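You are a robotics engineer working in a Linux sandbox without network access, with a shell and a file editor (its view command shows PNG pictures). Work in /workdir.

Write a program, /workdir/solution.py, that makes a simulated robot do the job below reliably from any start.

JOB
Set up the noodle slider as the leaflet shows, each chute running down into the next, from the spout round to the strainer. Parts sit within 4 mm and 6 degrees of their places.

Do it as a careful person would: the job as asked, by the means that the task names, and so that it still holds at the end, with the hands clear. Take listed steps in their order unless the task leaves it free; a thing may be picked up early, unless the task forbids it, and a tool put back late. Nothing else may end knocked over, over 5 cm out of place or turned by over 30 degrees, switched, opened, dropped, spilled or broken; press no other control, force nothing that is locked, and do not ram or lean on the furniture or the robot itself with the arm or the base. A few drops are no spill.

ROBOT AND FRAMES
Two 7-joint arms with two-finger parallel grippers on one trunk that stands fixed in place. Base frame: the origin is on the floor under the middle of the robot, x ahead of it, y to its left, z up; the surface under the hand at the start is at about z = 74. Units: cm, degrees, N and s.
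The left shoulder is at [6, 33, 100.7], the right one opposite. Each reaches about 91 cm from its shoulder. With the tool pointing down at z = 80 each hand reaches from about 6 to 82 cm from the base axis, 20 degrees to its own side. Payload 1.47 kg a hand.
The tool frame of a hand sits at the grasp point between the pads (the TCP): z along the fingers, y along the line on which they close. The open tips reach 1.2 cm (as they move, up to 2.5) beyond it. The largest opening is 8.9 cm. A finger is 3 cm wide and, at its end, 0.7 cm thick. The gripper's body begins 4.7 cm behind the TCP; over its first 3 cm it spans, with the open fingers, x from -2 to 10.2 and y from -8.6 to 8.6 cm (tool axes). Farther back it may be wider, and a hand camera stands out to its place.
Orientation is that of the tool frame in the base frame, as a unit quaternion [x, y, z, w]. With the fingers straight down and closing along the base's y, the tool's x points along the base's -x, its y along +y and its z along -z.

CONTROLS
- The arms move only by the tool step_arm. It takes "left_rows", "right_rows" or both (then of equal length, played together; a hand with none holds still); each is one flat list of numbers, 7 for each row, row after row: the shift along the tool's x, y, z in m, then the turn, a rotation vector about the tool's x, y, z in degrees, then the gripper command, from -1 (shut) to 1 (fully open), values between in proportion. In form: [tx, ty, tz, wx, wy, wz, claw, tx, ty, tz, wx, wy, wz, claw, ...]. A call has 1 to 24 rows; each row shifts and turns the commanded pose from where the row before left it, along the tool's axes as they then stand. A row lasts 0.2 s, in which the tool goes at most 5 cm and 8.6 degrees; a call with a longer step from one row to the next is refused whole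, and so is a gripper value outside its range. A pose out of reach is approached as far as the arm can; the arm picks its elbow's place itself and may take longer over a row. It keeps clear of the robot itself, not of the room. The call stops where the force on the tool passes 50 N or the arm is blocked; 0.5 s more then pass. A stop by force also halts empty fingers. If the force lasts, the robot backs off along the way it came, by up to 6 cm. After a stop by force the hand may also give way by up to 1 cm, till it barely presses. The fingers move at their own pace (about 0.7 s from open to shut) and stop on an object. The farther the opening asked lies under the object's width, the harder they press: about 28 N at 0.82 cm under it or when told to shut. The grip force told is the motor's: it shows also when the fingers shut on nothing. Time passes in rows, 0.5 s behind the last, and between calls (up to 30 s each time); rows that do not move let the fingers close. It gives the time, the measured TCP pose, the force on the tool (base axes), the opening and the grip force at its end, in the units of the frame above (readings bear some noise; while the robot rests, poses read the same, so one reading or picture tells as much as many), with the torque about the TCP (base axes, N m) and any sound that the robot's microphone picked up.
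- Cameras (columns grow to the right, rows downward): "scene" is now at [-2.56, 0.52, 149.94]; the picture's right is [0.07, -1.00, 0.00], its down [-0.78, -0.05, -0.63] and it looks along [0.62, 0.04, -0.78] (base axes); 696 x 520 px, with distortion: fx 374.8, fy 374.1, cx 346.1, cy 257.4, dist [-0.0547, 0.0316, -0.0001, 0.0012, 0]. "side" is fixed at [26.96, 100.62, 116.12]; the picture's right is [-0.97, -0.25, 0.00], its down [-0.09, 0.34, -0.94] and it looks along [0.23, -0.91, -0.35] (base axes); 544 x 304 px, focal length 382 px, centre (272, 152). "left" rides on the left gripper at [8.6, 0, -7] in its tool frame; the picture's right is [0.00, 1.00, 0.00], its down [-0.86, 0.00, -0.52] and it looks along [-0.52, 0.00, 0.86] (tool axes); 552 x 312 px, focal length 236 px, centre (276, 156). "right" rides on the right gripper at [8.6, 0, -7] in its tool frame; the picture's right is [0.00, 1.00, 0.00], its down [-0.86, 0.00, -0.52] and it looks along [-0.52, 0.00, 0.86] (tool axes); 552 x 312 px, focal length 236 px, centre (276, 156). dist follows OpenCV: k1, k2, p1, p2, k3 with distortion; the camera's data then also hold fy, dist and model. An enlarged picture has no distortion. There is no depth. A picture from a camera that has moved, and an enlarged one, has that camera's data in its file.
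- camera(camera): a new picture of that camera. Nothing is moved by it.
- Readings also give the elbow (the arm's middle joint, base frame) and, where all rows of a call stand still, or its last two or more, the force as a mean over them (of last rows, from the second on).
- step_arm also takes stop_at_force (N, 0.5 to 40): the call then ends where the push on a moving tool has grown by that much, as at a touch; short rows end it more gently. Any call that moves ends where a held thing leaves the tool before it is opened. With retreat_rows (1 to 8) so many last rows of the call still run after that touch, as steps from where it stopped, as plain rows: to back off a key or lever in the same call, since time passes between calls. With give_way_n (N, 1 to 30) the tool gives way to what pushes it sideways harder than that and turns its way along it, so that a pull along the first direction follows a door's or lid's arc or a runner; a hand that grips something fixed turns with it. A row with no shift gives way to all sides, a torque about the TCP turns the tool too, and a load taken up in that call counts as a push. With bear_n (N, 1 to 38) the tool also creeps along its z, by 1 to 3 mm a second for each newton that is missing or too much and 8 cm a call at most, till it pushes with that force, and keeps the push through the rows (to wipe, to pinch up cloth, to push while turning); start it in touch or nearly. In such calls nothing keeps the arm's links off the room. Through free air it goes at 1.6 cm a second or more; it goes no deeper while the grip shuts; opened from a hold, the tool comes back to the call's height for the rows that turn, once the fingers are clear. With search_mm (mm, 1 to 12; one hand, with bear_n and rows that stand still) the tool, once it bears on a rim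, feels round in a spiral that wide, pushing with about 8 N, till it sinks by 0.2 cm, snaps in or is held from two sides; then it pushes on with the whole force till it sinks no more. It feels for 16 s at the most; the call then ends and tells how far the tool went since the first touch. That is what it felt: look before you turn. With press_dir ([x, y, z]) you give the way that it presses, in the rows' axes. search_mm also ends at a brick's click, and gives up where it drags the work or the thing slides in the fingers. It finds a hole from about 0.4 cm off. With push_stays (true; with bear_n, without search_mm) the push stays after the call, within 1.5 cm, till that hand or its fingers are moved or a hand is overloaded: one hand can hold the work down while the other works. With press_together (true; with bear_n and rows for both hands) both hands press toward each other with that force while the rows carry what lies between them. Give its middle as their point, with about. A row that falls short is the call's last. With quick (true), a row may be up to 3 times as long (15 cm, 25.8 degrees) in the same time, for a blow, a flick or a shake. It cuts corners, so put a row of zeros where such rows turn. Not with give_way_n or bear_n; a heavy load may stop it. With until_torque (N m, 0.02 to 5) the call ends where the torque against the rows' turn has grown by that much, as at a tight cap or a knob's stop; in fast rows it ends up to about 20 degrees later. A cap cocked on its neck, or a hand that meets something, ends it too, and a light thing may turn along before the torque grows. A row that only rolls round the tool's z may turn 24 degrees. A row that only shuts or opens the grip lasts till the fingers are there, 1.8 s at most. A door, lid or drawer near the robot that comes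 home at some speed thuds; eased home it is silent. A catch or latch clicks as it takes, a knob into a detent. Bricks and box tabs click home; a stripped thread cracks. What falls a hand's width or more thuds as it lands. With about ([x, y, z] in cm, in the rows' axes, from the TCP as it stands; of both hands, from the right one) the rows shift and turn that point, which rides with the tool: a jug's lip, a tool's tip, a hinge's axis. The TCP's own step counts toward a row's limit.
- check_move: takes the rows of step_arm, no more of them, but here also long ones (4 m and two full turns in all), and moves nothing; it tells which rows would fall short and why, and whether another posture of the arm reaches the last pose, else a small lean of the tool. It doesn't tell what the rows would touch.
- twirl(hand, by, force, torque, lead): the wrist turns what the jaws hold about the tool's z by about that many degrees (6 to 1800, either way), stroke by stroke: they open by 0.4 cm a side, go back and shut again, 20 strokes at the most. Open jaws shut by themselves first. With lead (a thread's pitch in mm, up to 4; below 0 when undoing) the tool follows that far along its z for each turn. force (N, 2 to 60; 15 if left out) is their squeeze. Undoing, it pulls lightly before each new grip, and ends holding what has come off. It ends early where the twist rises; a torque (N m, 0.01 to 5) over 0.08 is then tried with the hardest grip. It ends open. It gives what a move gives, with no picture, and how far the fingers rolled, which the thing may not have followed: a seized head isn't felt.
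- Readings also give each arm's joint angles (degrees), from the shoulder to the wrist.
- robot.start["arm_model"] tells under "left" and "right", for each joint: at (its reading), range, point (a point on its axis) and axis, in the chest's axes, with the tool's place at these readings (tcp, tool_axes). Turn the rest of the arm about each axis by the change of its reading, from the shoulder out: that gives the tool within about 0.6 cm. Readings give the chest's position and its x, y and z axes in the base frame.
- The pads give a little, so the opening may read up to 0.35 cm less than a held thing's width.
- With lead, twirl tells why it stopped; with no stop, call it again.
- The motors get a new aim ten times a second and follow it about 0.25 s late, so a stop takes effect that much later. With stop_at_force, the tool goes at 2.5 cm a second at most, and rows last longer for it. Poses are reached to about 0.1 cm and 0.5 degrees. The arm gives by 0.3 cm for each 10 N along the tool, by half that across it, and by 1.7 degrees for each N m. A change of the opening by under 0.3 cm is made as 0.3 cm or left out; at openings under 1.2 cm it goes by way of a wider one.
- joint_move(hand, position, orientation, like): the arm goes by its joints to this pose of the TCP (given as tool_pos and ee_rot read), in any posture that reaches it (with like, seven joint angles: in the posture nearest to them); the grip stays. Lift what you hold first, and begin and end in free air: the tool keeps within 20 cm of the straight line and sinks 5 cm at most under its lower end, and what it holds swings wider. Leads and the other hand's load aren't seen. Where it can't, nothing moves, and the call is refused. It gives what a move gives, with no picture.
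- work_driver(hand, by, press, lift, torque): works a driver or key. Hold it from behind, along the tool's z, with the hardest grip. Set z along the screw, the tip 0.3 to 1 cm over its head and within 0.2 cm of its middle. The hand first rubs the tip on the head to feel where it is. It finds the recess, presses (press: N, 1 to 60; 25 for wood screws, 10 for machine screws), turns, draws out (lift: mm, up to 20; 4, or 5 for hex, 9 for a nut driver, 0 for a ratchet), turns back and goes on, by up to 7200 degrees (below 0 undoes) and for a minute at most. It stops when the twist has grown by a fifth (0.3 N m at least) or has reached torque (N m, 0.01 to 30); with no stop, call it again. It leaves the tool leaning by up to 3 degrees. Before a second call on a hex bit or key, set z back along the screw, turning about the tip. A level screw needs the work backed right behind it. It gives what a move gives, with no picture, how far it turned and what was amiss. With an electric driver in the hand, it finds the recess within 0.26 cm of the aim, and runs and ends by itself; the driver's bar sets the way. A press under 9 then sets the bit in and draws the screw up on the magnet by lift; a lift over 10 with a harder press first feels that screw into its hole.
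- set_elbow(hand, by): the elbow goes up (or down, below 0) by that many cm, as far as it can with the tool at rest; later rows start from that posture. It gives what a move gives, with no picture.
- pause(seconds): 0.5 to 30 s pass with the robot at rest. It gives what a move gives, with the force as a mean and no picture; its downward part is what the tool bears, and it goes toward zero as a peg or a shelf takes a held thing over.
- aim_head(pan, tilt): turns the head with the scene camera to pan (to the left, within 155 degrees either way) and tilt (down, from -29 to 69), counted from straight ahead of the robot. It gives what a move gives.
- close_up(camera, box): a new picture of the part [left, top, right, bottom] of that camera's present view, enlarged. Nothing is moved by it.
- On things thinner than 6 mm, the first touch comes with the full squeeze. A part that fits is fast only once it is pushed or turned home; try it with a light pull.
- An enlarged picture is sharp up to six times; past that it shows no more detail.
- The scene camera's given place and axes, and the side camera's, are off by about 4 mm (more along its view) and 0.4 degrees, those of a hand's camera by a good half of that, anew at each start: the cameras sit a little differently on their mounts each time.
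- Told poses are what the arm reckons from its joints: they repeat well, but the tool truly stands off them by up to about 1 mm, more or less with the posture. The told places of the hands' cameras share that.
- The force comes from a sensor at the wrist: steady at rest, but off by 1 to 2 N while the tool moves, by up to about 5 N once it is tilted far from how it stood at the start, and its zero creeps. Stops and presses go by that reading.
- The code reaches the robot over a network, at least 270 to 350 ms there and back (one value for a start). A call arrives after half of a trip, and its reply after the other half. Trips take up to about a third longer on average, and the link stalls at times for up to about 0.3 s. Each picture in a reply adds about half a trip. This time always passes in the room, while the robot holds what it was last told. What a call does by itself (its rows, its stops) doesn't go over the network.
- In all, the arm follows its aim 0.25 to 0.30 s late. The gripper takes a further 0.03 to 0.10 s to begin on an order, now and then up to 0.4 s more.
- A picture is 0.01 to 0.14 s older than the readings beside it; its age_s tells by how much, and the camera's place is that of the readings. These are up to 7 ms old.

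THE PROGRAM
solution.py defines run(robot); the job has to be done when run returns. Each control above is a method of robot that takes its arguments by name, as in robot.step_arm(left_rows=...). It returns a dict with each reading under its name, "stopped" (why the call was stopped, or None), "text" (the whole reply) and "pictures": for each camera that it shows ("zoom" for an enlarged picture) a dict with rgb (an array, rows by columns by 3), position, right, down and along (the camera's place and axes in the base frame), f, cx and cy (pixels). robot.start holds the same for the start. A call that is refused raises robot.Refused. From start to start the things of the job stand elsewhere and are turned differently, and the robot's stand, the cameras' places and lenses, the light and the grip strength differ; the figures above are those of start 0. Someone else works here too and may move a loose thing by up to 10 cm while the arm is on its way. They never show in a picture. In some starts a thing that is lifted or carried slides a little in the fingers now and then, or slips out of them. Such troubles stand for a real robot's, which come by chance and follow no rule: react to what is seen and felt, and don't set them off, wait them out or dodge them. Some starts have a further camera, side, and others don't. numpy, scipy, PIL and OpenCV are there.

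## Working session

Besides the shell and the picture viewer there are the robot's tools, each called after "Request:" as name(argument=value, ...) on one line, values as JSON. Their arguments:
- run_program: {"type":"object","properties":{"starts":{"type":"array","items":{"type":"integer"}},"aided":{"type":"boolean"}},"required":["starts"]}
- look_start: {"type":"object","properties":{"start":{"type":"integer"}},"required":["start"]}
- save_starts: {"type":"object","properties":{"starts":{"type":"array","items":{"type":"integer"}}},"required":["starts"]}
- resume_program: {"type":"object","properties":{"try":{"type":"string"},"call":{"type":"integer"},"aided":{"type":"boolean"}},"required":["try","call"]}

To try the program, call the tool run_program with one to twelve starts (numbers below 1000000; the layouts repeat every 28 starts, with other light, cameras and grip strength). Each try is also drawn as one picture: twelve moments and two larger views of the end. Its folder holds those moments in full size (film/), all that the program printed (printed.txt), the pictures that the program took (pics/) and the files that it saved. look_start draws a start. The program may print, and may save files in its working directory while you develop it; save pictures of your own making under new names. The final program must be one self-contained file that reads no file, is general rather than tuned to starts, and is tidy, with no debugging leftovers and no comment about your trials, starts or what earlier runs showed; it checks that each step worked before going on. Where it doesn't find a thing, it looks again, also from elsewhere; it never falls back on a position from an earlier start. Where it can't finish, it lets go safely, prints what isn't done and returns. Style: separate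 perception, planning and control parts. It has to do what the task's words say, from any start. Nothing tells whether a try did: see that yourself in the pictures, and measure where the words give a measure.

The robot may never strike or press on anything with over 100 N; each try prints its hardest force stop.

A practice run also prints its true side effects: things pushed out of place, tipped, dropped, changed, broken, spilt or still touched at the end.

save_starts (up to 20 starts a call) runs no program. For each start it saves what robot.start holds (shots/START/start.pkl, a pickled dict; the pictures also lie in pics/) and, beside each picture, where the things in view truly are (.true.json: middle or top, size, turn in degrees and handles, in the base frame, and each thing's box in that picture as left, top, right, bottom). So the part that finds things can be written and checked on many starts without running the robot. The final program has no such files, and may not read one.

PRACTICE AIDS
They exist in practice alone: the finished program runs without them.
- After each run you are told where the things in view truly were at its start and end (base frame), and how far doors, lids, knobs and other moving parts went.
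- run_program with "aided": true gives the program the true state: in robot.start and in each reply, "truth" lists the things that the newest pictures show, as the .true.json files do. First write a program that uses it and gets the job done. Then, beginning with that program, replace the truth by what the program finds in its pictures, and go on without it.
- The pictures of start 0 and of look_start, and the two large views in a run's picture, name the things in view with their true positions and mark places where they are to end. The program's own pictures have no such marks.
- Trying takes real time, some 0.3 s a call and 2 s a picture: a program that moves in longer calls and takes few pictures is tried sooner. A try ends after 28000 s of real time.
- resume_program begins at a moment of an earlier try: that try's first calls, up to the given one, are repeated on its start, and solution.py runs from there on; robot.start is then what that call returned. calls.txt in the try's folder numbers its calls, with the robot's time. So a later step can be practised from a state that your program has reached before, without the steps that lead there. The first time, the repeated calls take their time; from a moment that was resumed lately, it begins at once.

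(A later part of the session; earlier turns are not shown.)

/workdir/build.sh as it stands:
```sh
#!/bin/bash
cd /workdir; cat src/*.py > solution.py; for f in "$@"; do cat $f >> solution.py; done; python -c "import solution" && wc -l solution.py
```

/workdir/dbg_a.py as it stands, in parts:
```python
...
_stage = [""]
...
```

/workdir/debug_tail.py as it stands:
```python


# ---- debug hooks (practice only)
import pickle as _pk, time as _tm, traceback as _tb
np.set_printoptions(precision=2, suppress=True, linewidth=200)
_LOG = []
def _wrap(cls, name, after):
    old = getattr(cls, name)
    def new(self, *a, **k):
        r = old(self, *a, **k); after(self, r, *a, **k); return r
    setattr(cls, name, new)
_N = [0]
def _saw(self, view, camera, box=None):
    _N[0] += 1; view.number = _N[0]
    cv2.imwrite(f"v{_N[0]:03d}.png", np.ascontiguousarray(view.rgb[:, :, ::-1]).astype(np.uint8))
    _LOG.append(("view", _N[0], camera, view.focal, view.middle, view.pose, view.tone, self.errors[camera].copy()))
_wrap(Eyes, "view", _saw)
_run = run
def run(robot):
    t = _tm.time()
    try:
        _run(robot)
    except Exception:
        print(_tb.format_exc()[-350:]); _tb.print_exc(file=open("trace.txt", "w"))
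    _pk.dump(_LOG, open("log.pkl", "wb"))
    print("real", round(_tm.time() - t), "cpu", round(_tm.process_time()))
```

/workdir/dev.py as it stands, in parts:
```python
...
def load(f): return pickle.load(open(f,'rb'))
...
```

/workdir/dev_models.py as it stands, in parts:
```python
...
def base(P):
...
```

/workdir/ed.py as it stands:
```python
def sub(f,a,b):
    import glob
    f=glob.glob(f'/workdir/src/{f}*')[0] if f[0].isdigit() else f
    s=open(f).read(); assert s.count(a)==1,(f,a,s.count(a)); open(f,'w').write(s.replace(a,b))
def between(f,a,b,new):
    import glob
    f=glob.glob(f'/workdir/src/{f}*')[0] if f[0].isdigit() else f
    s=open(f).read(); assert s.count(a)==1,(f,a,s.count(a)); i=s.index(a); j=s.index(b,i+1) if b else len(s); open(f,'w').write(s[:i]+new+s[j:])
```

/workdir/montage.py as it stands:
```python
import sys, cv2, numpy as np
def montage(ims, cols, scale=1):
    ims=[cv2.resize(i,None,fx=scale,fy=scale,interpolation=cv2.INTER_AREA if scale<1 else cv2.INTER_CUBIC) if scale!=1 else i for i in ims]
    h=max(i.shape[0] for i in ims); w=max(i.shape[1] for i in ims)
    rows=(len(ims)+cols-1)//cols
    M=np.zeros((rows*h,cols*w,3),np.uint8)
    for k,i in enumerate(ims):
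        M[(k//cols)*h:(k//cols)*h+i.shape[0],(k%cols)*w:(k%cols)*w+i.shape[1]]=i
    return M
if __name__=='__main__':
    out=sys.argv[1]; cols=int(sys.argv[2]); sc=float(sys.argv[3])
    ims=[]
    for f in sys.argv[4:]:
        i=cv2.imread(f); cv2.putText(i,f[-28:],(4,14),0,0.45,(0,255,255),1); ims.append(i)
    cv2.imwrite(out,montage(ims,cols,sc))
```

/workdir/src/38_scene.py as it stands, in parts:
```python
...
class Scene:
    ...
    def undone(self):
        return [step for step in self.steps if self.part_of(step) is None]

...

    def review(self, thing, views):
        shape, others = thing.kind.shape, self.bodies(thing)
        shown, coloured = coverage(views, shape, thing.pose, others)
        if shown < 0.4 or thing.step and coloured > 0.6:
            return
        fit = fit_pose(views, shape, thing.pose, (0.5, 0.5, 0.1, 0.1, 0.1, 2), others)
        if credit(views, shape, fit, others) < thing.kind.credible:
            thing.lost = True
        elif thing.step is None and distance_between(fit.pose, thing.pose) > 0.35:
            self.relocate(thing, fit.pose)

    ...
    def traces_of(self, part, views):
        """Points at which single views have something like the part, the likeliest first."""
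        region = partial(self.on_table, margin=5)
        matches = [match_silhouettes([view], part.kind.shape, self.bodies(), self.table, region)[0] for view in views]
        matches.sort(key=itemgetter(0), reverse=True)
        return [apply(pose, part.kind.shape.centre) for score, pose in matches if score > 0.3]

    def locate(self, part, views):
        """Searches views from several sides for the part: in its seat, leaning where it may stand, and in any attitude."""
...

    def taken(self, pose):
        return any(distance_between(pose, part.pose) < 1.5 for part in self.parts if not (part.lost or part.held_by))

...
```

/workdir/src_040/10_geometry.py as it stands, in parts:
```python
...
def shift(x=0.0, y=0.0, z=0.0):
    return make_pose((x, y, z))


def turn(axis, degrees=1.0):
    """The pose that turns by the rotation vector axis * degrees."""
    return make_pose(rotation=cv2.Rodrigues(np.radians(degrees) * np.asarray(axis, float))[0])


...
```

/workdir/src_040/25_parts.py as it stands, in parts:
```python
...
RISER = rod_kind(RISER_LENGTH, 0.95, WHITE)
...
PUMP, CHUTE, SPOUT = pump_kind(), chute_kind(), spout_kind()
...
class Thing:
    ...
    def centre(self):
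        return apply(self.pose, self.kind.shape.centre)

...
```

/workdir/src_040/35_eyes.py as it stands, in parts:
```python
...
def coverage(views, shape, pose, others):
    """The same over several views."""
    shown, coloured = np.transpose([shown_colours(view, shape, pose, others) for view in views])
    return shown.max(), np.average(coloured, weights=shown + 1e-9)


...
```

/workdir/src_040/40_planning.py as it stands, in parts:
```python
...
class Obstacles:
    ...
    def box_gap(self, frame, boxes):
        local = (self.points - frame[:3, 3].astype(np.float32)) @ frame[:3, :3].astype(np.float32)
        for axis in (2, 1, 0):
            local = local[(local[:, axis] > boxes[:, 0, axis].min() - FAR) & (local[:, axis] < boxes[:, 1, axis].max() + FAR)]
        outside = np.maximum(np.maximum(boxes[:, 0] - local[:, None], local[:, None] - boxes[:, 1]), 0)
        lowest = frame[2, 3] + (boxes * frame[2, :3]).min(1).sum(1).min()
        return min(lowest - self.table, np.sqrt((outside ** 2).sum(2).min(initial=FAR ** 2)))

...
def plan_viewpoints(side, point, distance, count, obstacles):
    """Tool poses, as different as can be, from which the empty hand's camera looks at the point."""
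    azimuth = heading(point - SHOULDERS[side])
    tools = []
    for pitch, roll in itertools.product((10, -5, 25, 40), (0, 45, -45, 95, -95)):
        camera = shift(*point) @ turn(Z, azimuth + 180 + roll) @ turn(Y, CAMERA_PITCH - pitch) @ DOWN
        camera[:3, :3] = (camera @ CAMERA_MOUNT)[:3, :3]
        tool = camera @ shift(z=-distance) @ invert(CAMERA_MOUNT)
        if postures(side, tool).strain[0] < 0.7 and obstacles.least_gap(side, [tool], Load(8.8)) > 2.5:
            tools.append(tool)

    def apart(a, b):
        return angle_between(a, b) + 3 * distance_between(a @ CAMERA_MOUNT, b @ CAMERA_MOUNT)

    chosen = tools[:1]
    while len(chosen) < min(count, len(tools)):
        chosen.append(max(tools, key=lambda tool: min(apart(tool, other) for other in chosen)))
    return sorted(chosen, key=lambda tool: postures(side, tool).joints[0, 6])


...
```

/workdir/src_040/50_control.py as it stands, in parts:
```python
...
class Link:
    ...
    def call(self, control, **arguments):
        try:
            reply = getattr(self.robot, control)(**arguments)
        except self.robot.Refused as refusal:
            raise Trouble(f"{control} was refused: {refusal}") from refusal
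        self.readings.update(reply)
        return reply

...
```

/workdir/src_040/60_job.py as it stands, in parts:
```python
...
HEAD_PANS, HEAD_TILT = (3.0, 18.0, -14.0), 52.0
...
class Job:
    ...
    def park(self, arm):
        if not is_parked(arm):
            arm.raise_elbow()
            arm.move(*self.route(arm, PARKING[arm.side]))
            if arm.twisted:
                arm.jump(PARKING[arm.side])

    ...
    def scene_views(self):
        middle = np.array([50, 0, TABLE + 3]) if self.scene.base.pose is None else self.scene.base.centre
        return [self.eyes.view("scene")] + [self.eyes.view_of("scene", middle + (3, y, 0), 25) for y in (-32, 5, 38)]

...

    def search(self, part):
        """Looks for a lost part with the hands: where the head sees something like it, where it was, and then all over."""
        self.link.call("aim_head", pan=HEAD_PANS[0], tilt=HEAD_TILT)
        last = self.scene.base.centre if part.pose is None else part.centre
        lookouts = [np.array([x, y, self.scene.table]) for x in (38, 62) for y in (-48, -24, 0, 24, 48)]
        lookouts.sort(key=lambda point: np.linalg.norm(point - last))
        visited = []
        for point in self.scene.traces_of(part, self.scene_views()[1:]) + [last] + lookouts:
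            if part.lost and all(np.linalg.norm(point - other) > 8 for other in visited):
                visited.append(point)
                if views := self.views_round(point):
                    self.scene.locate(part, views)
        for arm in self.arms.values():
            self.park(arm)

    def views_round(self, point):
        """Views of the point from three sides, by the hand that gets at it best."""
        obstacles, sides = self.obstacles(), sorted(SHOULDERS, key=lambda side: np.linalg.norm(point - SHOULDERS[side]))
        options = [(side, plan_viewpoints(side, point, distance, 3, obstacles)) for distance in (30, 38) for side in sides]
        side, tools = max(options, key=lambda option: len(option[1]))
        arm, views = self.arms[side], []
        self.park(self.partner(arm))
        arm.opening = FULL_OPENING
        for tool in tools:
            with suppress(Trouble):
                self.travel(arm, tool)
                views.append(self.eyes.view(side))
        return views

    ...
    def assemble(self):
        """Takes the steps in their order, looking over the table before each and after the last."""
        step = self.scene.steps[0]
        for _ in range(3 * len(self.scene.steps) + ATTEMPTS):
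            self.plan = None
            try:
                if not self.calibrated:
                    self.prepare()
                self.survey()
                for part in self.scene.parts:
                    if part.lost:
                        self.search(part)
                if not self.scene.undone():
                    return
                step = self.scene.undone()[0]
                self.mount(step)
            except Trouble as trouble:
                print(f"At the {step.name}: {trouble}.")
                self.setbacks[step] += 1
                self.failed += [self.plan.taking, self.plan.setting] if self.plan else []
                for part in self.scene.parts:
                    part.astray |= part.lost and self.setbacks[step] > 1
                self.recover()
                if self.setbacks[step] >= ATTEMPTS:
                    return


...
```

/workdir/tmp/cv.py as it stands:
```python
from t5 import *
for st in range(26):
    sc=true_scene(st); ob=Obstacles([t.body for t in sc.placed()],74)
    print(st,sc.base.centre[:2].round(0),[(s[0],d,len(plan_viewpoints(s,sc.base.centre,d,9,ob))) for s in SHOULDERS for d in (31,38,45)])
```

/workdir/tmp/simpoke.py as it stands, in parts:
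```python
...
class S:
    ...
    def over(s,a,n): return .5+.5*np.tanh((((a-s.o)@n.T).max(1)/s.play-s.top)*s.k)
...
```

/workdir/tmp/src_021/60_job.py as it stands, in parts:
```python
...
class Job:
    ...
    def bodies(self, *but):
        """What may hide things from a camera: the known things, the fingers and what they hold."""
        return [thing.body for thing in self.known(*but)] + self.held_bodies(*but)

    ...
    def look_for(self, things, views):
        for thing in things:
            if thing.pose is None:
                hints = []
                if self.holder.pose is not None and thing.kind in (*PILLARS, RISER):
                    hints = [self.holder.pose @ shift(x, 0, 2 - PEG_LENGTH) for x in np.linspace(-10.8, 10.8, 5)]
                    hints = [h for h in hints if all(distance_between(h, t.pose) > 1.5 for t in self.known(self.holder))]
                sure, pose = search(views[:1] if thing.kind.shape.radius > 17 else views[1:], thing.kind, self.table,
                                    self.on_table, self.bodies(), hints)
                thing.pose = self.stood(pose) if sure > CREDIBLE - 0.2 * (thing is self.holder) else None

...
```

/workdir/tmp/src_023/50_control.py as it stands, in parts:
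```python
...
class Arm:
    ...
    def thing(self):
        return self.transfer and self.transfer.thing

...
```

View /workdir/tmp/m1.png

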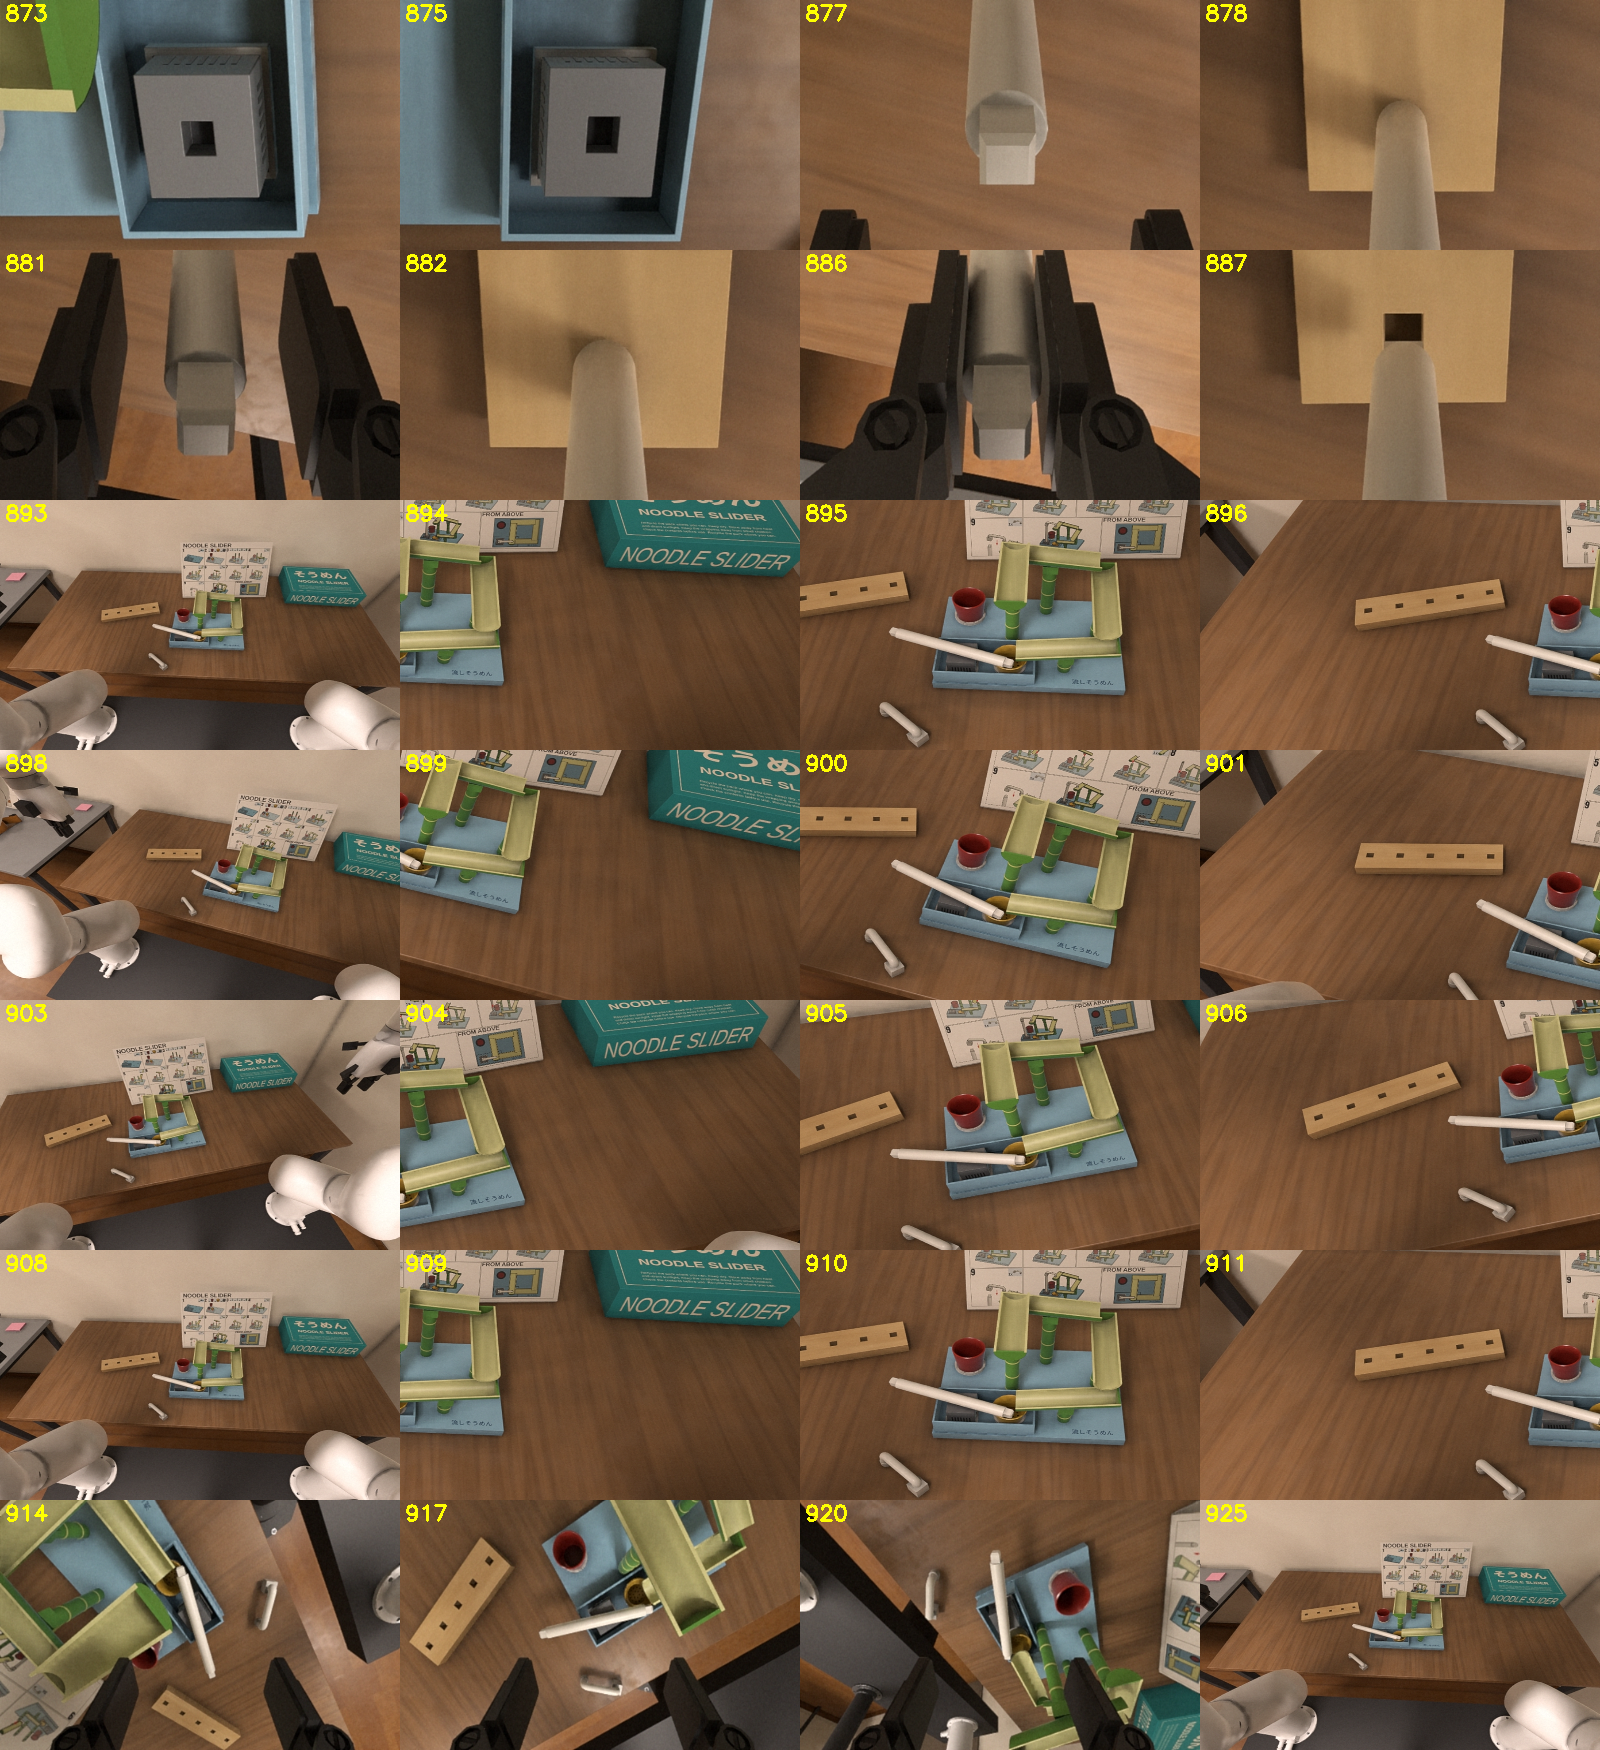

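```bash
cd /workdir && cp -r src src_041 && python - <<'E'
from ed import *
sub('38','''            for thing in things:
                if not (thing.lost or thing.held_by):
                    self.review(thing, suited[thing])
''','''            for thing in things:
                if not (thing.lost or thing.held_by) or thing.step in self.undone():
                    self.review(thing, suited[thing])
''')
sub('38','''    def review(self, thing, views):
        shape, others = thing.kind.shape, self.bodies(thing)
        shown, coloured = coverage(views, shape, thing.pose, others)
        if shown < 0.4 or thing.step and coloured > 0.6:
            return
''','''    def review(self, thing, views):
        """Takes the thing to be where it was, unless the views tell otherwise."""
        shape, others = thing.kind.shape, self.bodies(thing)
        shown, coloured = coverage(views, shape, thing.pose, others)
        thing.lost = False
        if shown < 0.4 or thing.step and coloured > 0.6:
            return
''')
sub('38','''    def taken(self, pose):''','''    def covered(self, part):
        """Whether a loose part lies on or against this one."""
        loose = [other.body for other in self.parts if not (other.step or other.lost or other.held_by)]
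        return Obstacles(loose).box_gap(part.pose, part.kind.shape.boxes) < 2

    def taken(self, pose):''')
sub('40','''itertools.product((10, -5, 25, 40), (0, 45, -45, 95, -95))''','''itertools.product((10, -5, 25, 40, -20), (0, 20, -20, 45, -45, 95, -95))''')
between('60','''    def search(self, part):''','''    def views_round''','''    def search(self, part):
        """Looks for a lost part with the hands: where the head sees something like it, where it was, and then all over.
        A mounted one may only be hidden by a part that fell on it; it is then judged anew once that is gone."""
        self.link.call("aim_head", pan=HEAD_PANS[0], tilt=HEAD_TILT)
        scene, head_views = self.scene, self.scene_views()[1:]
        if part.step in scene.undone():
            scene.review(part, head_views)
        last = scene.base.centre if part.pose is None else part.centre
        lookouts = [np.r_[scene.base.centre[:2] + (x, y), scene.table] for x in (-10, 14) for y in (-48, -24, 0, 24, 48)]
        lookouts.sort(key=lambda point: np.linalg.norm(point - last))
        visited = []
        for point in scene.traces_of(part, head_views) + [last] + lookouts:
            if part.lost and all(np.linalg.norm(point - other) > 8 for other in visited):
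                visited.append(point)
                if views := self.views_round(point):
                    scene.locate(part, views)
        if part.step in scene.undone() and scene.covered(part):
            part.lost = False
        for arm in self.arms.values():
            self.park(arm)

''')
sub('60','''                for part in self.scene.parts:
                    if part.lost:
                        self.search(part)''','''                for part in sorted(self.scene.parts, key=lambda part: part.step is not None):
                    if part.lost:
                        self.search(part)''')
E
sed -n '/def search/,/def calibrate/p' src/60_job.py; ./py tmp/cv.py
cat > tmp/x_mounted.py <<'E'

_NM = 11
_calib0 = Job.calibrate
def _inject(self):
    sc = self.scene
    for p in sc.parts:
        if p.kind is not SPOUT: p.pose, p.step, p.lost = None, None, True
    for step in sc.steps[:_NM]:
        part = next(p for p in sc.parts if p.kind is step.kind and p.step is None)
        part.pose, part.step, part.lost = sc.base.pose @ step.place, step, False
    r = next(p for p in sc.parts if p.kind is RISER); r.astray = True
    _calib0(self)
Job.calibrate = _inject
E
./build.sh debug_tail.py dbg_a.py tmp/x_mounted.py; sed -n 825,831p runs/041_start25/calls.txt
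```

```text
    def search(self, part):
        """Looks for a lost part with the hands: where the head sees something like it, where it was, and then all over.
        A mounted one may only be hidden by a part that fell on it; it is then judged anew once that is gone."""
        self.link.call("aim_head", pan=HEAD_PANS[0], tilt=HEAD_TILT)
        scene, head_views = self.scene, self.scene_views()[1:]
        if part.step in scene.undone():
            scene.review(part, head_views)
        last = scene.base.centre if part.pose is None else part.centre
        lookouts = [np.r_[scene.base.centre[:2] + (x, y), scene.table] for x in (-10, 14) for y in (-48, -24, 0, 24, 48)]
        lookouts.sort(key=lambda point: np.linalg.norm(point - last))
        visited = []
        for point in scene.traces_of(part, head_views) + [last] + lookouts:
            if part.lost and all(np.linalg.norm(point - other) > 8 for other in visited):
                visited.append(point)
                if views := self.views_round(point):
                    scene.locate(part, views)
        if part.step in scene.undone() and scene.covered(part):
            part.lost = False
        for arm in self.arms.values():
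            self.park(arm)

    def views_round(self, point):
        """Views of the point from three sides, by the hand that gets at it best."""
        obstacles, sides = self.obstacles(), sorted(SHOULDERS, key=lambda side: np.linalg.norm(point - SHOULDERS[side]))
        options = [(side, plan_viewpoints(side, point, distance, 3, obstacles)) for distance in (30, 38) for side in sides]
        side, tools = max(options, key=lambda option: len(option[1]))
        arm, views = self.arms[side], []
        self.park(self.partner(arm))
        arm.opening = FULL_OPENING
        for tool in tools:
            with suppress(Trouble):
                self.travel(arm, tool)
                views.append(self.eyes.view(side))
        return views

    def calibrate(self):
0 [50.  0.] [('l', 31, 9), ('l', 38, 9), ('l', 45, 9), ('r', 31, 9), ('r', 38, 9), ('r', 45, 9)]
1 [ 45. -10.] [('l', 31, 9), ('l', 38, 9), ('l', 45, 9), ('r', 31, 9), ('r', 38, 9), ('r', 45, 9)]
2 [50.  0.] [('l', 31, 9), ('l', 38, 9), ('l', 45, 9), ('r', 31, 9), ('r', 38, 9), ('r', 45, 9)]
3 [45. -5.] [('l', 31, 9), ('l', 38, 9), ('l', 45, 9), ('r', 31, 9), ('r', 38, 9), ('r', 45, 9)]
4 [45.  5.] [('l', 31, 9), ('l', 38, 9), ('l', 45, 9), ('r', 31, 9), ('r', 38, 9), ('r', 45, 9)]
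5 [50.  0.] [('l', 31, 9), ('l', 38, 9), ('l', 45, 9), ('r', 31, 9), ('r', 38, 9), ('r', 45, 9)]
6 [45.  0.] [('l', 31, 9), ('l', 38, 9), ('l', 45, 9), ('r', 31, 9), ('r', 38, 9), ('r', 45, 9)]
7 [45.  0.] [('l', 31, 9), ('l', 38, 9), ('l', 45, 9), ('r', 31, 9), ('r', 38, 9), ('r', 45, 9)]
8 [50.  5.] [('l', 31, 9), ('l', 38, 9), ('l', 45, 9), ('r', 31, 9), ('r', 38, 9), ('r', 45, 9)]
9 [55.  0.] [('l', 31, 9), ('l', 38, 9), ('l', 45, 9), ('r', 31, 9), ('r', 38, 9), ('r', 45, 9)]
10 [45. -5.] [('l', 31, 9), ('l', 38, 9), ('l', 45, 9), ('r', 31, 9), ('r', 38, 9), ('r', 45, 9)]
11 [ 55. -10.] [('l', 31, 9), ('l', 38, 9), ('l', 45, 9), ('r', 31, 9), ('r', 38, 9), ('r', 45, 9)]
12 [ 55. -10.] [('l', 31, 9), ('l', 38, 9), ('l', 45, 9), ('r', 31, 9), ('r', 38, 9), ('r', 45, 9)]
13 [ 55. -10.] [('l', 31, 9), ('l', 38, 9), ('l', 45, 9), ('r', 31, 9), ('r', 38, 9), ('r', 45, 9)]
14 [ 45. -10.] [('l', 31, 9), ('l', 38, 9), ('l', 45, 9), ('r', 31, 9), ('r', 38, 9), ('r', 45, 9)]
15 [45.  5.] [('l', 31, 9), ('l', 38, 9), ('l', 45, 9), ('r', 31, 9), ('r', 38, 9), ('r', 45, 9)]
16 [45.  0.] [('l', 31, 9), ('l', 38, 9), ('l', 45, 9), ('r', 31, 9), ('r', 38, 9), ('r', 45, 9)]
17 [50.  0.] [('l', 31, 9), ('l', 38, 9), ('l', 45, 9), ('r', 31, 9), ('r', 38, 9), ('r', 45, 9)]
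18 [45.  5.] [('l', 31, 9), ('l', 38, 9), ('l', 45, 9), ('r', 31, 9), ('r', 38, 9), ('r', 45, 9)]
19 [ 65. -10.] [('l', 31, 9), ('l', 38, 9), ('l', 45, 9), ('r', 31, 9), ('r', 38, 9), ('r', 45, 9)]
20 [ 65. -20.] [('l', 31, 7), ('l', 38, 8), ('l', 45, 7), ('r', 31, 9), ('r', 38, 9), ('r', 45, 9)]
21 [50. 10.] [('l', 31, 9), ('l', 38, 9), ('l', 45, 9), ('r', 31, 9), ('r', 38, 9), ('r', 45, 9)]
22 [50. -5.] [('l', 31, 9), ('l', 38, 9), ('l', 45, 9), ('r', 31, 9), ('r', 38, 9), ('r', 45, 9)]
23 [50. -5.] [('l', 31, 9), ('l', 38, 9), ('l', 45, 9), ('r', 31, 9), ('r', 38, 9), ('r', 45, 9)]
24 [ 55. -20.] [('l', 31, 9), ('l', 38, 9), ('l', 45, 9), ('r', 31, 9), ('r', 38, 9), ('r', 45, 9)]
25 [50.  0.] [('l', 31, 9), ('l', 38, 9), ('l', 45, 9), ('r', 31, 9), ('r', 38, 9), ('r', 45, 9)]
2415 solution.py
825 1547.8 s close_up
826 1552.3 s step_arm
827 1553.8 s step_arm
828 1559.6 s step_arm
829 1561.5 s joint_move
830 1562.8 s aim_head
831 1563.2 s close_up
```

Request:
resume_program(try="041_start25", call=829)

```text
start 25: the program ran to its end; ended at 2095 s after 275 calls; force stops 0; side effects: none; picture: runs/043_start25/film.png
truly, at the start (base frame, cm): shortest pillar middle [67.2, 11.0, 76.8], turned 110.0 degrees; noodle chute middle [36.5, -26.3, 76.4], turned 92.0 degrees; short pillar middle [59.0, 41.0, 79.7], turned -73.0 degrees; noodle chute middle [36.6, -40.4, 76.4], turned 161.0 degrees; tall pillar middle [63.9, 25.6, 82.0], turned -73.0 degrees; noodle chute middle [32.4, -7.7, 76.4], turned 114.0 degrees; tallest pillar middle [60.7, 35.9, 84.2], turned -73.0 degrees; noodle chute middle [64.2, -25.9, 76.4], turned -24.0 degrees; water pump middle [32.7, 29.5, 76.0], turned 42.0 degrees; noodle strainer middle [38.1, 50.6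, 75.6], turned 121.0 degrees; dipping cup middle [48.0, 24.6, 76.8], turned 82.0 degrees; riser pipe middle [57.4, 46.2, 85.0], turned -73.0 degrees; water spout middle [31.8, 18.4, 76.1], turned 50.0 degrees; slider base middle [50.3, 0.0, 76.6], turned -90.0 degrees; pillar holder middle [60.7, 35.9, 75.0], turned -73.0 degrees
truly, at the end (base frame, cm): shortest pillar middle [44.0, -5.5, 77.5], turned 90.0 degrees; noodle chute middle [44.0, -5.6, 81.4], turned 92.0 degrees; short pillar middle [52.6, -11.0, 79.7], turned -180.0 degrees; noodle chute middle [58.1, -2.5, 90.4], turned -90.0 degrees; tall pillar middle [58.0, -2.5, 82.0], turned -90.0 degrees; noodle chute middle [52.6, -11.0, 85.9], turned -180.0 degrees; tallest pillar middle [49.5, 3.0, 84.2], turned -90.0 degrees; noodle chute middle [49.5, 3.0, 94.9], turned 0.0 degrees; water pump middle [44.0, 10.5, 78.0], turned 0.0 degrees; noodle strainer middle [44.0, 3.0, 77.6], turned 117.0 degrees; dipping cup middle [56.0, 10.6, 78.8], turned 81.0 degrees; riser pipe middle [44.4, 12.3, 80.9], turned 162.0 degrees; water spout middle [31.8, 18.4, 76.1], turned 50.0 degrees
At the dipping cup: the base doesn't show well.
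At the dipping cup: the base doesn't show well.
At the dipping cup: the base doesn't show well.
At the dipping cup: the base doesn't show well.
At the dipping cup: the base doesn't show well.
At the dipping cup: the base doesn't show well.
At the dipping cup: the base doesn't show well.
At the dipping cup: the base doesn't show well.
Not done: riser pipe, spout.
real 640 cpu 58
```

```bash
cd /workdir && ls runs | tail -4 && head -20 runs/043_start25/detail.txt | cut -c1-400; cat > tmp/q.py <<'E'
from dev import *
import pickle
for e in pickle.load(open('runs/043_start25/log.pkl','rb')):
    if e[0]=='fit' and e[1]['stage']=='calibrate': r=e[1]; print(r['views'],'%.2f %.2f'%(r['quality'],r['firmness']),r['pose'][:3,3].round(2),r['guess'][:3,3].round(2),len(r['others']))
E
./py tmp/q.py | head -12
```

```text
041_start23
041_start24
041_start25
043_start25
   survey v 1 lost ['chute', 'chute', 'chute', 'riser pipe', 'tall pillar', 'short pillar', 'pump', 'strainer', 'shortest pillar'] changed [('base', 51.9, -0.0, 76.7, -90, 0), ('carton', 85.5, -55.4, 78.7, 88, 0), ('leaflet', 87.4, -7.8, 87.1, -86, 0), ('pillar ho', 62.5, 36.1, 75.1, 107, 0), ('chute', 64.4, -13.4, 76.4, -180, 0), ('tallest p', 60.3, -2.6, 83.5, 1, 0), ('spout', 33.2, 18.6, 76.0, 
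   survey v 5 lost ['chute', 'chute', 'chute', 'riser pipe', 'tall pillar', 'short pillar', 'pump', 'strainer', 'shortest pillar'] changed [('carton', 85.3, -55.1, 78.8, 88, 0), ('leaflet', 87.5, -7.5, 87.4, -87, 0)]
   survey v 9 lost ['chute', 'chute', 'chute', 'riser pipe', 'tall pillar', 'short pillar', 'pump', 'strainer', 'shortest pillar'] changed [('carton', 85.6, -55.7, 78.9, 88, 0), ('pillar ho', 62.4, 35.8, 75.3, 107, 0), ('tallest p', 60.4, -2.8, 83.5, -1, 0)]
   jump call 23 J [18  5  9 84 -1 91  1] model J7 0 elbow off 0
   !! call 33 the base doesn't show well
   opening 9.88 -> 8.88 F [0.0, 0.3, -1.8] call 34
   review lost strainer v [18, 19, 20] q 0.55 f 0.17 s 0.13 c 0.20 d[-0.05 -0.01  0.06] r[ 0.  -0.  -0.6]
   survey v 17 lost ['riser pipe', 'strainer'] changed [('carton', 85.4, -55.3, 78.9, 88, 0)]
   review lost strainer v [22, 23, 24] q 0.52 f 0.15 s 0.12 c 0.19 d[-0.18  0.26  0.07] r[ 0.  -0.1  0.1]
   survey v 21 lost ['riser pipe', 'strainer'] changed [('carton', 85.1, -55.0, 79.0, 88, 0), ('pillar ho', 62.2, 36.3, 75.4, 107, 0)]
   review lost strainer v [26, 27, 28] q 0.48 f 0.15 s 0.11 c 0.19 d[-0.04 -0.34  0.08] r[ 0.  -0.1 -0.5]
   survey v 25 lost ['riser pipe', 'strainer'] changed [('carton', 85.4, -55.7, 79.1, 88, 0), ('pillar ho', 62.1, 35.7, 75.6, 107, 0)]
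   jump call 57 J [17  5 11 84 -1 91  1] model J7 0 elbow off 0
   !! call 67 the base doesn't show well
   opening 9.88 -> 8.88 F [-0.1, 0.3, -1.6] call 68
   review lost strainer v [34, 35, 36] q 0.51 f 0.15 s 0.12 c 0.18 d[-0.05 -0.01  0.06] r[ 0.  -0.  -0.4]
   survey v 33 lost ['riser pipe', 'strainer'] changed [('carton', 85.2, -55.3, 79.0, 88, 0)]
   review lost strainer v [38, 39, 40] q 0.51 f 0.15 s 0.13 c 0.19 d[-0.16  0.25  0.06] r[ 0.  -0.1  0.2]
   survey v 37 lost ['riser pipe', 'strainer'] changed [('carton', 85.0, -54.9, 79.1, 88, 0), ('pillar ho', 61.9, 36.2, 75.7, 107, 0)]
   review lost strainer v [42, 43, 44] q 0.47 f 0.13 s 0.11 c 0.17 d[-0.04 -0.35  0.07] r[ 0.  -0.1 -0.3]
[13] 0.53 0.49 [50.46  0.01 73.74] [51.87 -0.01 74.07] 15
[14] 0.74 0.54 [50.55  0.09 73.92] [51.87 -0.01 74.07] 15
[15] 0.53 0.41 [50.46  0.12 73.81] [51.87 -0.01 74.07] 15
[16] 0.56 0.37 [50.5  -0.13 73.76] [51.87 -0.01 74.07] 15
[29] 0.52 0.47 [50.49  0.01 73.74] [51.87 -0.01 74.07] 15
[30] 0.74 0.55 [50.58  0.08 73.94] [51.87 -0.01 74.07] 15
[31] 0.54 0.43 [50.46  0.11 73.84] [51.87 -0.01 74.07] 15
[32] 0.56 0.37 [50.52 -0.11 73.77] [51.87 -0.01 74.07] 15
[45] 0.53 0.49 [50.48  0.03 73.73] [51.87 -0.01 74.07] 15
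[46] 0.75 0.59 [50.58  0.12 73.94] [51.87 -0.01 74.07] 15
[47] 0.53 0.38 [50.45  0.11 73.83] [51.87 -0.01 74.07] 15
[48] 0.56 0.36 [50.5  -0.11 73.76] [51.87 -0.01 74.07] 15
```

```bash
cd /workdir && cat > tmp/x_mounted.py <<'E'

_NM = 11
_calib0 = Job.calibrate
_fit1 = fit_pose
def fit_pose(*a, **k):
    f = _fit1(*a, **k)
    if _stage[-1] == "calibrate": f.quality *= 1.25
    return f
def _inject(self):
    sc = self.scene
    sc.base.pose = shift(50.4, 0, 74) @ turn(Z, -90)
    for p in sc.parts:
        if p.kind is not SPOUT: p.pose, p.step, p.lost = None, None, True
    for step in sc.steps[:_NM]:
        part = next(p for p in sc.parts if p.kind is step.kind and p.step is None)
        part.pose, part.step, part.lost = sc.base.pose @ step.place, step, False
    r = next(p for p in sc.parts if p.kind is RISER); r.astray = True
    _calib0(self)
Job.calibrate = _inject
E
./build.sh debug_tail.py dbg_a.py tmp/x_mounted.py
```

```text
2421 solution.py
```

Request:
resume_program(try="041_start25", call=829)

```text
start 25: the program ran to its end; ended at 2786 s after 441 calls; force stops 0; side effects: none; picture: runs/044_start25/film.png
truly, at the start (base frame, cm): shortest pillar middle [67.2, 11.0, 76.8], turned 110.0 degrees; noodle chute middle [36.5, -26.3, 76.4], turned 92.0 degrees; short pillar middle [59.0, 41.0, 79.7], turned -73.0 degrees; noodle chute middle [36.6, -40.4, 76.4], turned 161.0 degrees; tall pillar middle [63.9, 25.6, 82.0], turned -73.0 degrees; noodle chute middle [32.4, -7.7, 76.4], turned 114.0 degrees; tallest pillar middle [60.7, 35.9, 84.2], turned -73.0 degrees; noodle chute middle [64.2, -25.9, 76.4], turned -24.0 degrees; water pump middle [32.7, 29.5, 76.0], turned 42.0 degrees; noodle strainer middle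 [38.1, 50.6, 75.6], turned 121.0 degrees; dipping cup middle [48.0, 24.6, 76.8], turned 82.0 degrees; riser pipe middle [57.4, 46.2, 85.0], turned -73.0 degrees; water spout middle [31.8, 18.4, 76.1], turned 50.0 degrees; slider base middle [50.3, 0.0, 76.6], turned -90.0 degrees; pillar holder middle [60.7, 35.9, 75.0], turned -73.0 degrees
truly, at the end (base frame, cm): shortest pillar middle [44.0, -5.5, 77.5], turned 90.0 degrees; noodle chute middle [44.0, -5.6, 81.4], turned 92.0 degrees; short pillar middle [52.6, -11.0, 79.7], turned -180.0 degrees; noodle chute middle [58.1, -2.5, 90.4], turned -90.0 degrees; tall pillar middle [58.0, -2.5, 82.0], turned -90.0 degrees; noodle chute middle [52.6, -11.0, 85.9], turned -180.0 degrees; tallest pillar middle [49.5, 3.0, 84.2], turned -90.0 degrees; noodle chute middle [49.5, 3.0, 94.9], turned 0.0 degrees; water pump middle [44.0, 10.5, 78.0], turned 0.0 degrees; noodle strainer middle [44.0, 3.0, 77.6], turned 117.0 degrees; dipping cup middle [56.0, 10.6, 78.8], turned 81.0 degrees; riser pipe middle [44.4, 12.3, 80.9], turned 162.0 degrees; water spout middle [31.8, 18.4, 76.1], turned 50.0 degrees
At the strainer: the part is nowhere to be seen.
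At the strainer: the part is nowhere to be seen.
At the strainer: the part is nowhere to be seen.
Not done: strainer, riser pipe, spout.
real 1533 cpu 114
```

```bash
cd /workdir && cut -c1-260 runs/044_start25/detail.txt | head -70
```

```text
   survey v 1 lost ['chute', 'chute', 'chute', 'riser pipe', 'tall pillar', 'short pillar', 'pump', 'strainer', 'shortest pillar'] changed [('base', 51.9, 0.0, 76.7, -90, 0), ('carton', 85.5, -55.4, 78.7, 88, 0), ('leaflet', 87.5, -7.8, 87.1, -86, 0), ('pillar
   survey v 5 lost ['chute', 'chute', 'chute', 'tall pillar', 'short pillar', 'pump', 'strainer', 'shortest pillar'] changed [('carton', 85.3, -55.1, 78.8, 88, 0), ('riser pip', 83.0, 13.2, 84.3, -4, 0)]
   review lost leaflet v [9] q 0.69 f 0.55 s 0.37 c 0.69 d[ 0.17 -0.34 -0.04] r[-0.  -0.   0.1]
   survey v 9 lost ['leaflet', 'chute', 'riser pipe', 'tall pillar', 'short pillar', 'pump', 'strainer', 'shortest pillar'] changed [('carton', 85.5, -55.7, 78.9, 88, 0), ('pillar ho', 62.4, 35.8, 75.2, 107, 0), ('chute', 70.1, 3.6, 76.4, 180, 0), ('chute', 73
('scene', array([ 0.2 ,  0.81, -0.13]), array([-0.39, -0.06,  0.15])) ('left', array([-0.09, -0.06, -0.16]), array([0.11, 0.08, 0.07])) ('right', array([ 0.01, -0.05, -0.21]), array([ 0.1 , -0.07, -0.07])) [50.36 -0.1  74.02] -89.87561525554983
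   review lost strainer v [23, 24, 25] q 0.54 f 0.20 s 0.14 c 0.23 d[-0.17 -0.07  0.03] r[ 0.  -0.  -0.5]
   survey v 22 lost ['riser pipe', 'strainer'] changed [('carton', 83.1, -55.1, 78.7, 88, 0), ('leaflet', 85.1, -7.5, 87.3, -87, 0), ('pillar ho', 60.6, 35.7, 75.2, 107, 0), ('spout', 31.7, 18.4, 75.9, 49, 0)]
   review lost strainer v [27, 28, 29] q 0.58 f 0.23 s 0.14 c 0.28 d[-0.24 -0.12  0.03] r[ 0.  -0.  -0.2]
   survey v 26 lost ['riser pipe', 'strainer'] changed []
   review lost strainer v [31, 32, 33] q 0.56 f 0.21 s 0.13 c 0.26 d[-0.08 -0.05  0.04] r[ 0.  -0.   0.1]
   survey v 30 lost ['riser pipe', 'strainer'] changed []
   traces of riser pipe [[45.1, 12.6, 80.0], [46.3, 14.4, 78.9]]
   locate v [38, 39, 40] LOST
     last fit v [38, 39, 40] q 0.27 f 0.20 s 0.07 c 0.00 d[-0.27  0.06 -0.01] r[0.1 0.7 0.2]
   locate v [41, 42, 43] ('riser pip', 27.2, 5.1, 73.5, 1, 89)
     last fit v [41, 42, 43] q 0.59 f 0.43 s 0.28 c 0.59 d[-0.57 -0.06 -0.84] r[-2.3 -0.2  1.5]
   review lost strainer v [45, 46, 47] q 0.52 f 0.17 s 0.13 c 0.20 d[-0.18 -0.07  0.03] r[ 0.  -0.  -0.5]
   traces of strainer [[45.4, 2.6, 78.1]]
   locate v [48, 49, 50] LOST
     last fit v [48, 49, 50] q 0.29 f 0.22 s 0.09 c 0.21 d[-0.    0.01 -0.  ] r[-0.1 -0.   0.3]
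   locate v [51, 52, 53] LOST
     last fit v [51, 52, 53] q 0.33 f 0.18 s 0.11 c 0.30 d[ 0.01 -0.02 -0.03] r[-0.3 -0.   0.2]
   locate v [54, 55, 56] LOST
     last fit v [54, 55, 56] q 0.20 f 0.12 s 0.10 c 0.10 d[-0.03 -0.02  0.08] r[-0.3  0.3  0.2]
   locate v [57, 58, 59] LOST
     last fit v [57, 58, 59] q 0.25 f 0.19 s 0.13 c 0.00 d[-0.01  0.   -0.02] r[-0.6  0.2 -0.2]
   locate v [60, 61, 62] LOST
     last fit v [60, 61, 62] q 0.27 f 0.17 s 0.07 c 0.00 d[-0.04  0.12  0.02] r[-0.1  0.1  0. ]
   locate v [63, 64, 65] LOST
     last fit v [63, 64, 65] q 0.00 f 0.00 s 0.00 c 0.00 d[0. 0. 0.] r[0. 0. 0.]
   locate v [66, 67, 68] LOST
     last fit v [66, 67, 68] q 0.00 f 0.00 s 0.00 c 0.00 d[0. 0. 0.] r[0. 0. 0.]
   locate v [69, 70, 71] LOST
     last fit v [69, 70, 71] q 0.00 f 0.00 s 0.00 c 0.00 d[0. 0. 0.] r[0. 0. 0.]
   locate v [72, 73, 74] LOST
     last fit v [72, 73, 74] q 0.00 f 0.00 s 0.00 c 0.00 d[0. 0. 0.] r[0. 0. 0.]
   locate v [75, 76, 77] LOST
     last fit v [75, 76, 77] q 0.00 f 0.00 s 0.00 c 0.00 d[0. 0. 0.] r[0. 0. 0.]
== strainer call 203 t 2109.1
   !! call 203 the part is nowhere to be seen
   review lost strainer v [79, 80, 81] q 0.52 f 0.18 s 0.13 c 0.20 d[-0.17 -0.07  0.03] r[ 0.  -0.  -0.4]
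   survey v 78 lost ['strainer'] changed []
   review lost strainer v [83, 84, 85] q 0.53 f 0.18 s 0.13 c 0.21 d[-0.17 -0.07  0.03] r[ 0.  -0.  -0.5]
   traces of strainer [[45.4, 2.6, 78.1]]
   locate v [86, 87, 88] LOST
     last fit v [86, 87, 88] q 0.31 f 0.17 s 0.07 c 0.25 d[-0.01 -0.01 -0.  ] r[-1.4  1.2  0.4]
   locate v [89, 90, 91] LOST
     last fit v [89, 90, 91] q 0.35 f 0.19 s 0.11 c 0.31 d[ 0.01  0.01 -0.03] r[ 0.1 -0.7 -0.1]
   locate v [92, 93, 94] LOST
     last fit v [92, 93, 94] q 0.38 f 0.15 s 0.12 c 0.17 d[ 0.01 -0.15 -0.11] r[-1.4 -1.5 -0.7]
   locate v [95, 96, 97] LOST
     last fit v [95, 96, 97] q 0.30 f 0.17 s 0.14 c 0.00 d[-0.    0.02 -0.03] r[-0.5  0.4  0.8]
   locate v [98, 99, 100] LOST
     last fit v [98, 99, 100] q 0.25 f 0.10 s 0.08 c 0.00 d[-0.06  0.09  0.02] r[-0.  0. -0.]
   locate v [101, 102, 103] LOST
     last fit v [101, 102, 103] q 0.00 f 0.00 s 0.00 c 0.00 d[0. 0. 0.] r[0. 0. 0.]
   locate v [104, 105, 106] LOST
     last fit v [104, 105, 106] q 0.00 f 0.00 s 0.00 c 0.00 d[0. 0. 0.] r[0. 0. 0.]
   locate v [107, 108, 109] LOST
     last fit v [107, 108, 109] q 0.00 f 0.00 s 0.00 c 0.00 d[0. 0. 0.] r[0. 0. 0.]
   locate v [110, 111, 112] LOST
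     last fit v [110, 111, 112] q 0.00 f 0.00 s 0.00 c 0.00 d[0. 0. 0.] r[0. 0. 0.]
   locate v [113, 114, 115] LOST
     last fit v [113, 114, 115] q 0.00 f 0.00 s 0.00 c 0.00 d[0. 0. 0.] r[0. 0. 0.]
== strainer call 322 t 2444.0
   !! call 322 the part is nowhere to be seen
   review lost strainer v [117, 118, 119] q 0.52 f 0.17 s 0.13 c 0.19 d[-0.17 -0.07  0.03] r[ 0.  -0.  -0.5]
   survey v 116 lost ['strainer'] changed []
   review lost strainer v [121, 122, 123] q 0.54 f 0.17 s 0.14 c 0.20 d[-0.17 -0.07  0.03] r[ 0.  -0.  -0.4]
   traces of strainer [[45.4, 2.7, 78.1]]
```

```bash
cd /workdir && cat dev.py; cat tmp/v.py; ./py tmp/v.py 044_start25 3 38,39,40,41,42,43
```

```text
import glob,json,pickle,time,os
for _f in sorted(glob.glob('/workdir/src/*.py')):
    if os.path.basename(_f)<os.environ.get('UPTO','99'): exec(compile(open(_f).read(),_f,'exec'))
from montage import montage
np.set_printoptions(precision=2,suppress=True,linewidth=200)
def load(f): return pickle.load(open(f,'rb'))
def undist(p):
    if 'dist' not in p: return p
    K=np.array([[p['f'],0,p['cx']-.5],[0,p['fy'],p['cy']-.5],[0,0,1]]); K2=K.copy(); K2[1,1]=p['f']
    return {**p,'rgb':cv2.undistort(p['rgb'],K,np.array(p['dist']),None,K2)}
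def mkview(p,corr=np.eye(4)):
    if isinstance(p,str): p=load(p)
    p=undist(p); return View(p,camera_pose(p)@corr,table_tone(p['rgb'],TABLE_TONE))
def overlay(v,bodies,others=(),scale=1.0,text=''):
    im=cv2.resize(np.ascontiguousarray(v.rgb[:,:,::-1].clip(0,255).astype(np.uint8)),None,fx=scale,fy=scale,interpolation=cv2.INTER_CUBIC)
    for S,T in bodies:
        pts=visible_edges(v,S,T,others)[0]
        for u in v.project(apply(T,pts)): cv2.circle(im,tuple(np.round(((u+.5)*scale-.5)*8).astype(int).tolist()),4,(255,0,255),-1,cv2.LINE_AA,3)
    cv2.putText(im,text,(4,14),0,.45,(0,255,255),1)
    return im
def truth(st):
    d={}
    for f in glob.glob(f'/workdir/shots/{st}/pics/*.true.json'):
        for t in json.load(open(f))['things']: d[(t['name'],tuple(t['centre']))]=t
    return list(d.values())
def tpose(t,S):
    return shift(t['centre'][0],t['centre'][1],t['foot_top_z'][0])@turn(Z,t['yaw'])@shift(-S.centre[0],-S.centre[1])
KINDS={'shortest pillar':PILLARS[0],'short pillar':PILLARS[1],'tall pillar':PILLARS[2],'tallest pillar':PILLARS[3],'noodle chute':CHUTE,'water pump':PUMP,'noodle strainer':STRAINER,'dipping cup':CUP,'riser pipe':RISER,'water spout':SPOUT,'slider base':BASE,'pillar holder':HOLDER,'slider leaflet':LEAFLET}
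def true_things(st): return [Thing(t['name'],KINDS[t['name']],tpose(t,KINDS[t['name']].shape)) for t in truth(st)]
def run_views(d):
    out={}
    for e in load(f'runs/{d}/log.pkl'):
        if e[0]=='view':
            _,n,cam,f,mid,pose,tone,err=e
            v=View({'rgb':cv2.imread(f'runs/{d}/v{n:03d}.png')[:,:,::-1],'f':f,'cx':mid[0]+.5,'cy':mid[1]+.5},pose,tone); v.camera=cam; v.error=err; out[n]=v
    return out
SH={"base": BASE, "holder": HOLDER, "leaflet": LEAFLET, "carton": CARTON, "riser": RISER, "cup": CUP, "strainer": STRAINER, "pump": PUMP, "chute": CHUTE, "spout": SPOUT, **{f"p{k}": p for k, p in enumerate(PILLARS)}}
def shp(n): return SH[n].shape if isinstance(n,str) else finger_shape(n)
def run_fits(d): return [e[1] for e in load(f'runs/{d}/log.pkl') if e[0]=='fit']
def unpack(r,V):
    vs=[V[n] for n in r['views']]
    for v,s in zip(vs,r['screens']): v.screens=[(shp(n),p) for n,p in s]
    return vs,shp(r['shape']),[(shp(n),p) for n,p in r['others']]
from dev import *
import sys
d=sys.argv[1]
ims=[cv2.imread(f'runs/{d}/v{int(n):03d}.png') for n in sys.argv[3].split(',')]
cv2.imwrite('tmp/m1.png',montage(ims,int(sys.argv[2])))
```

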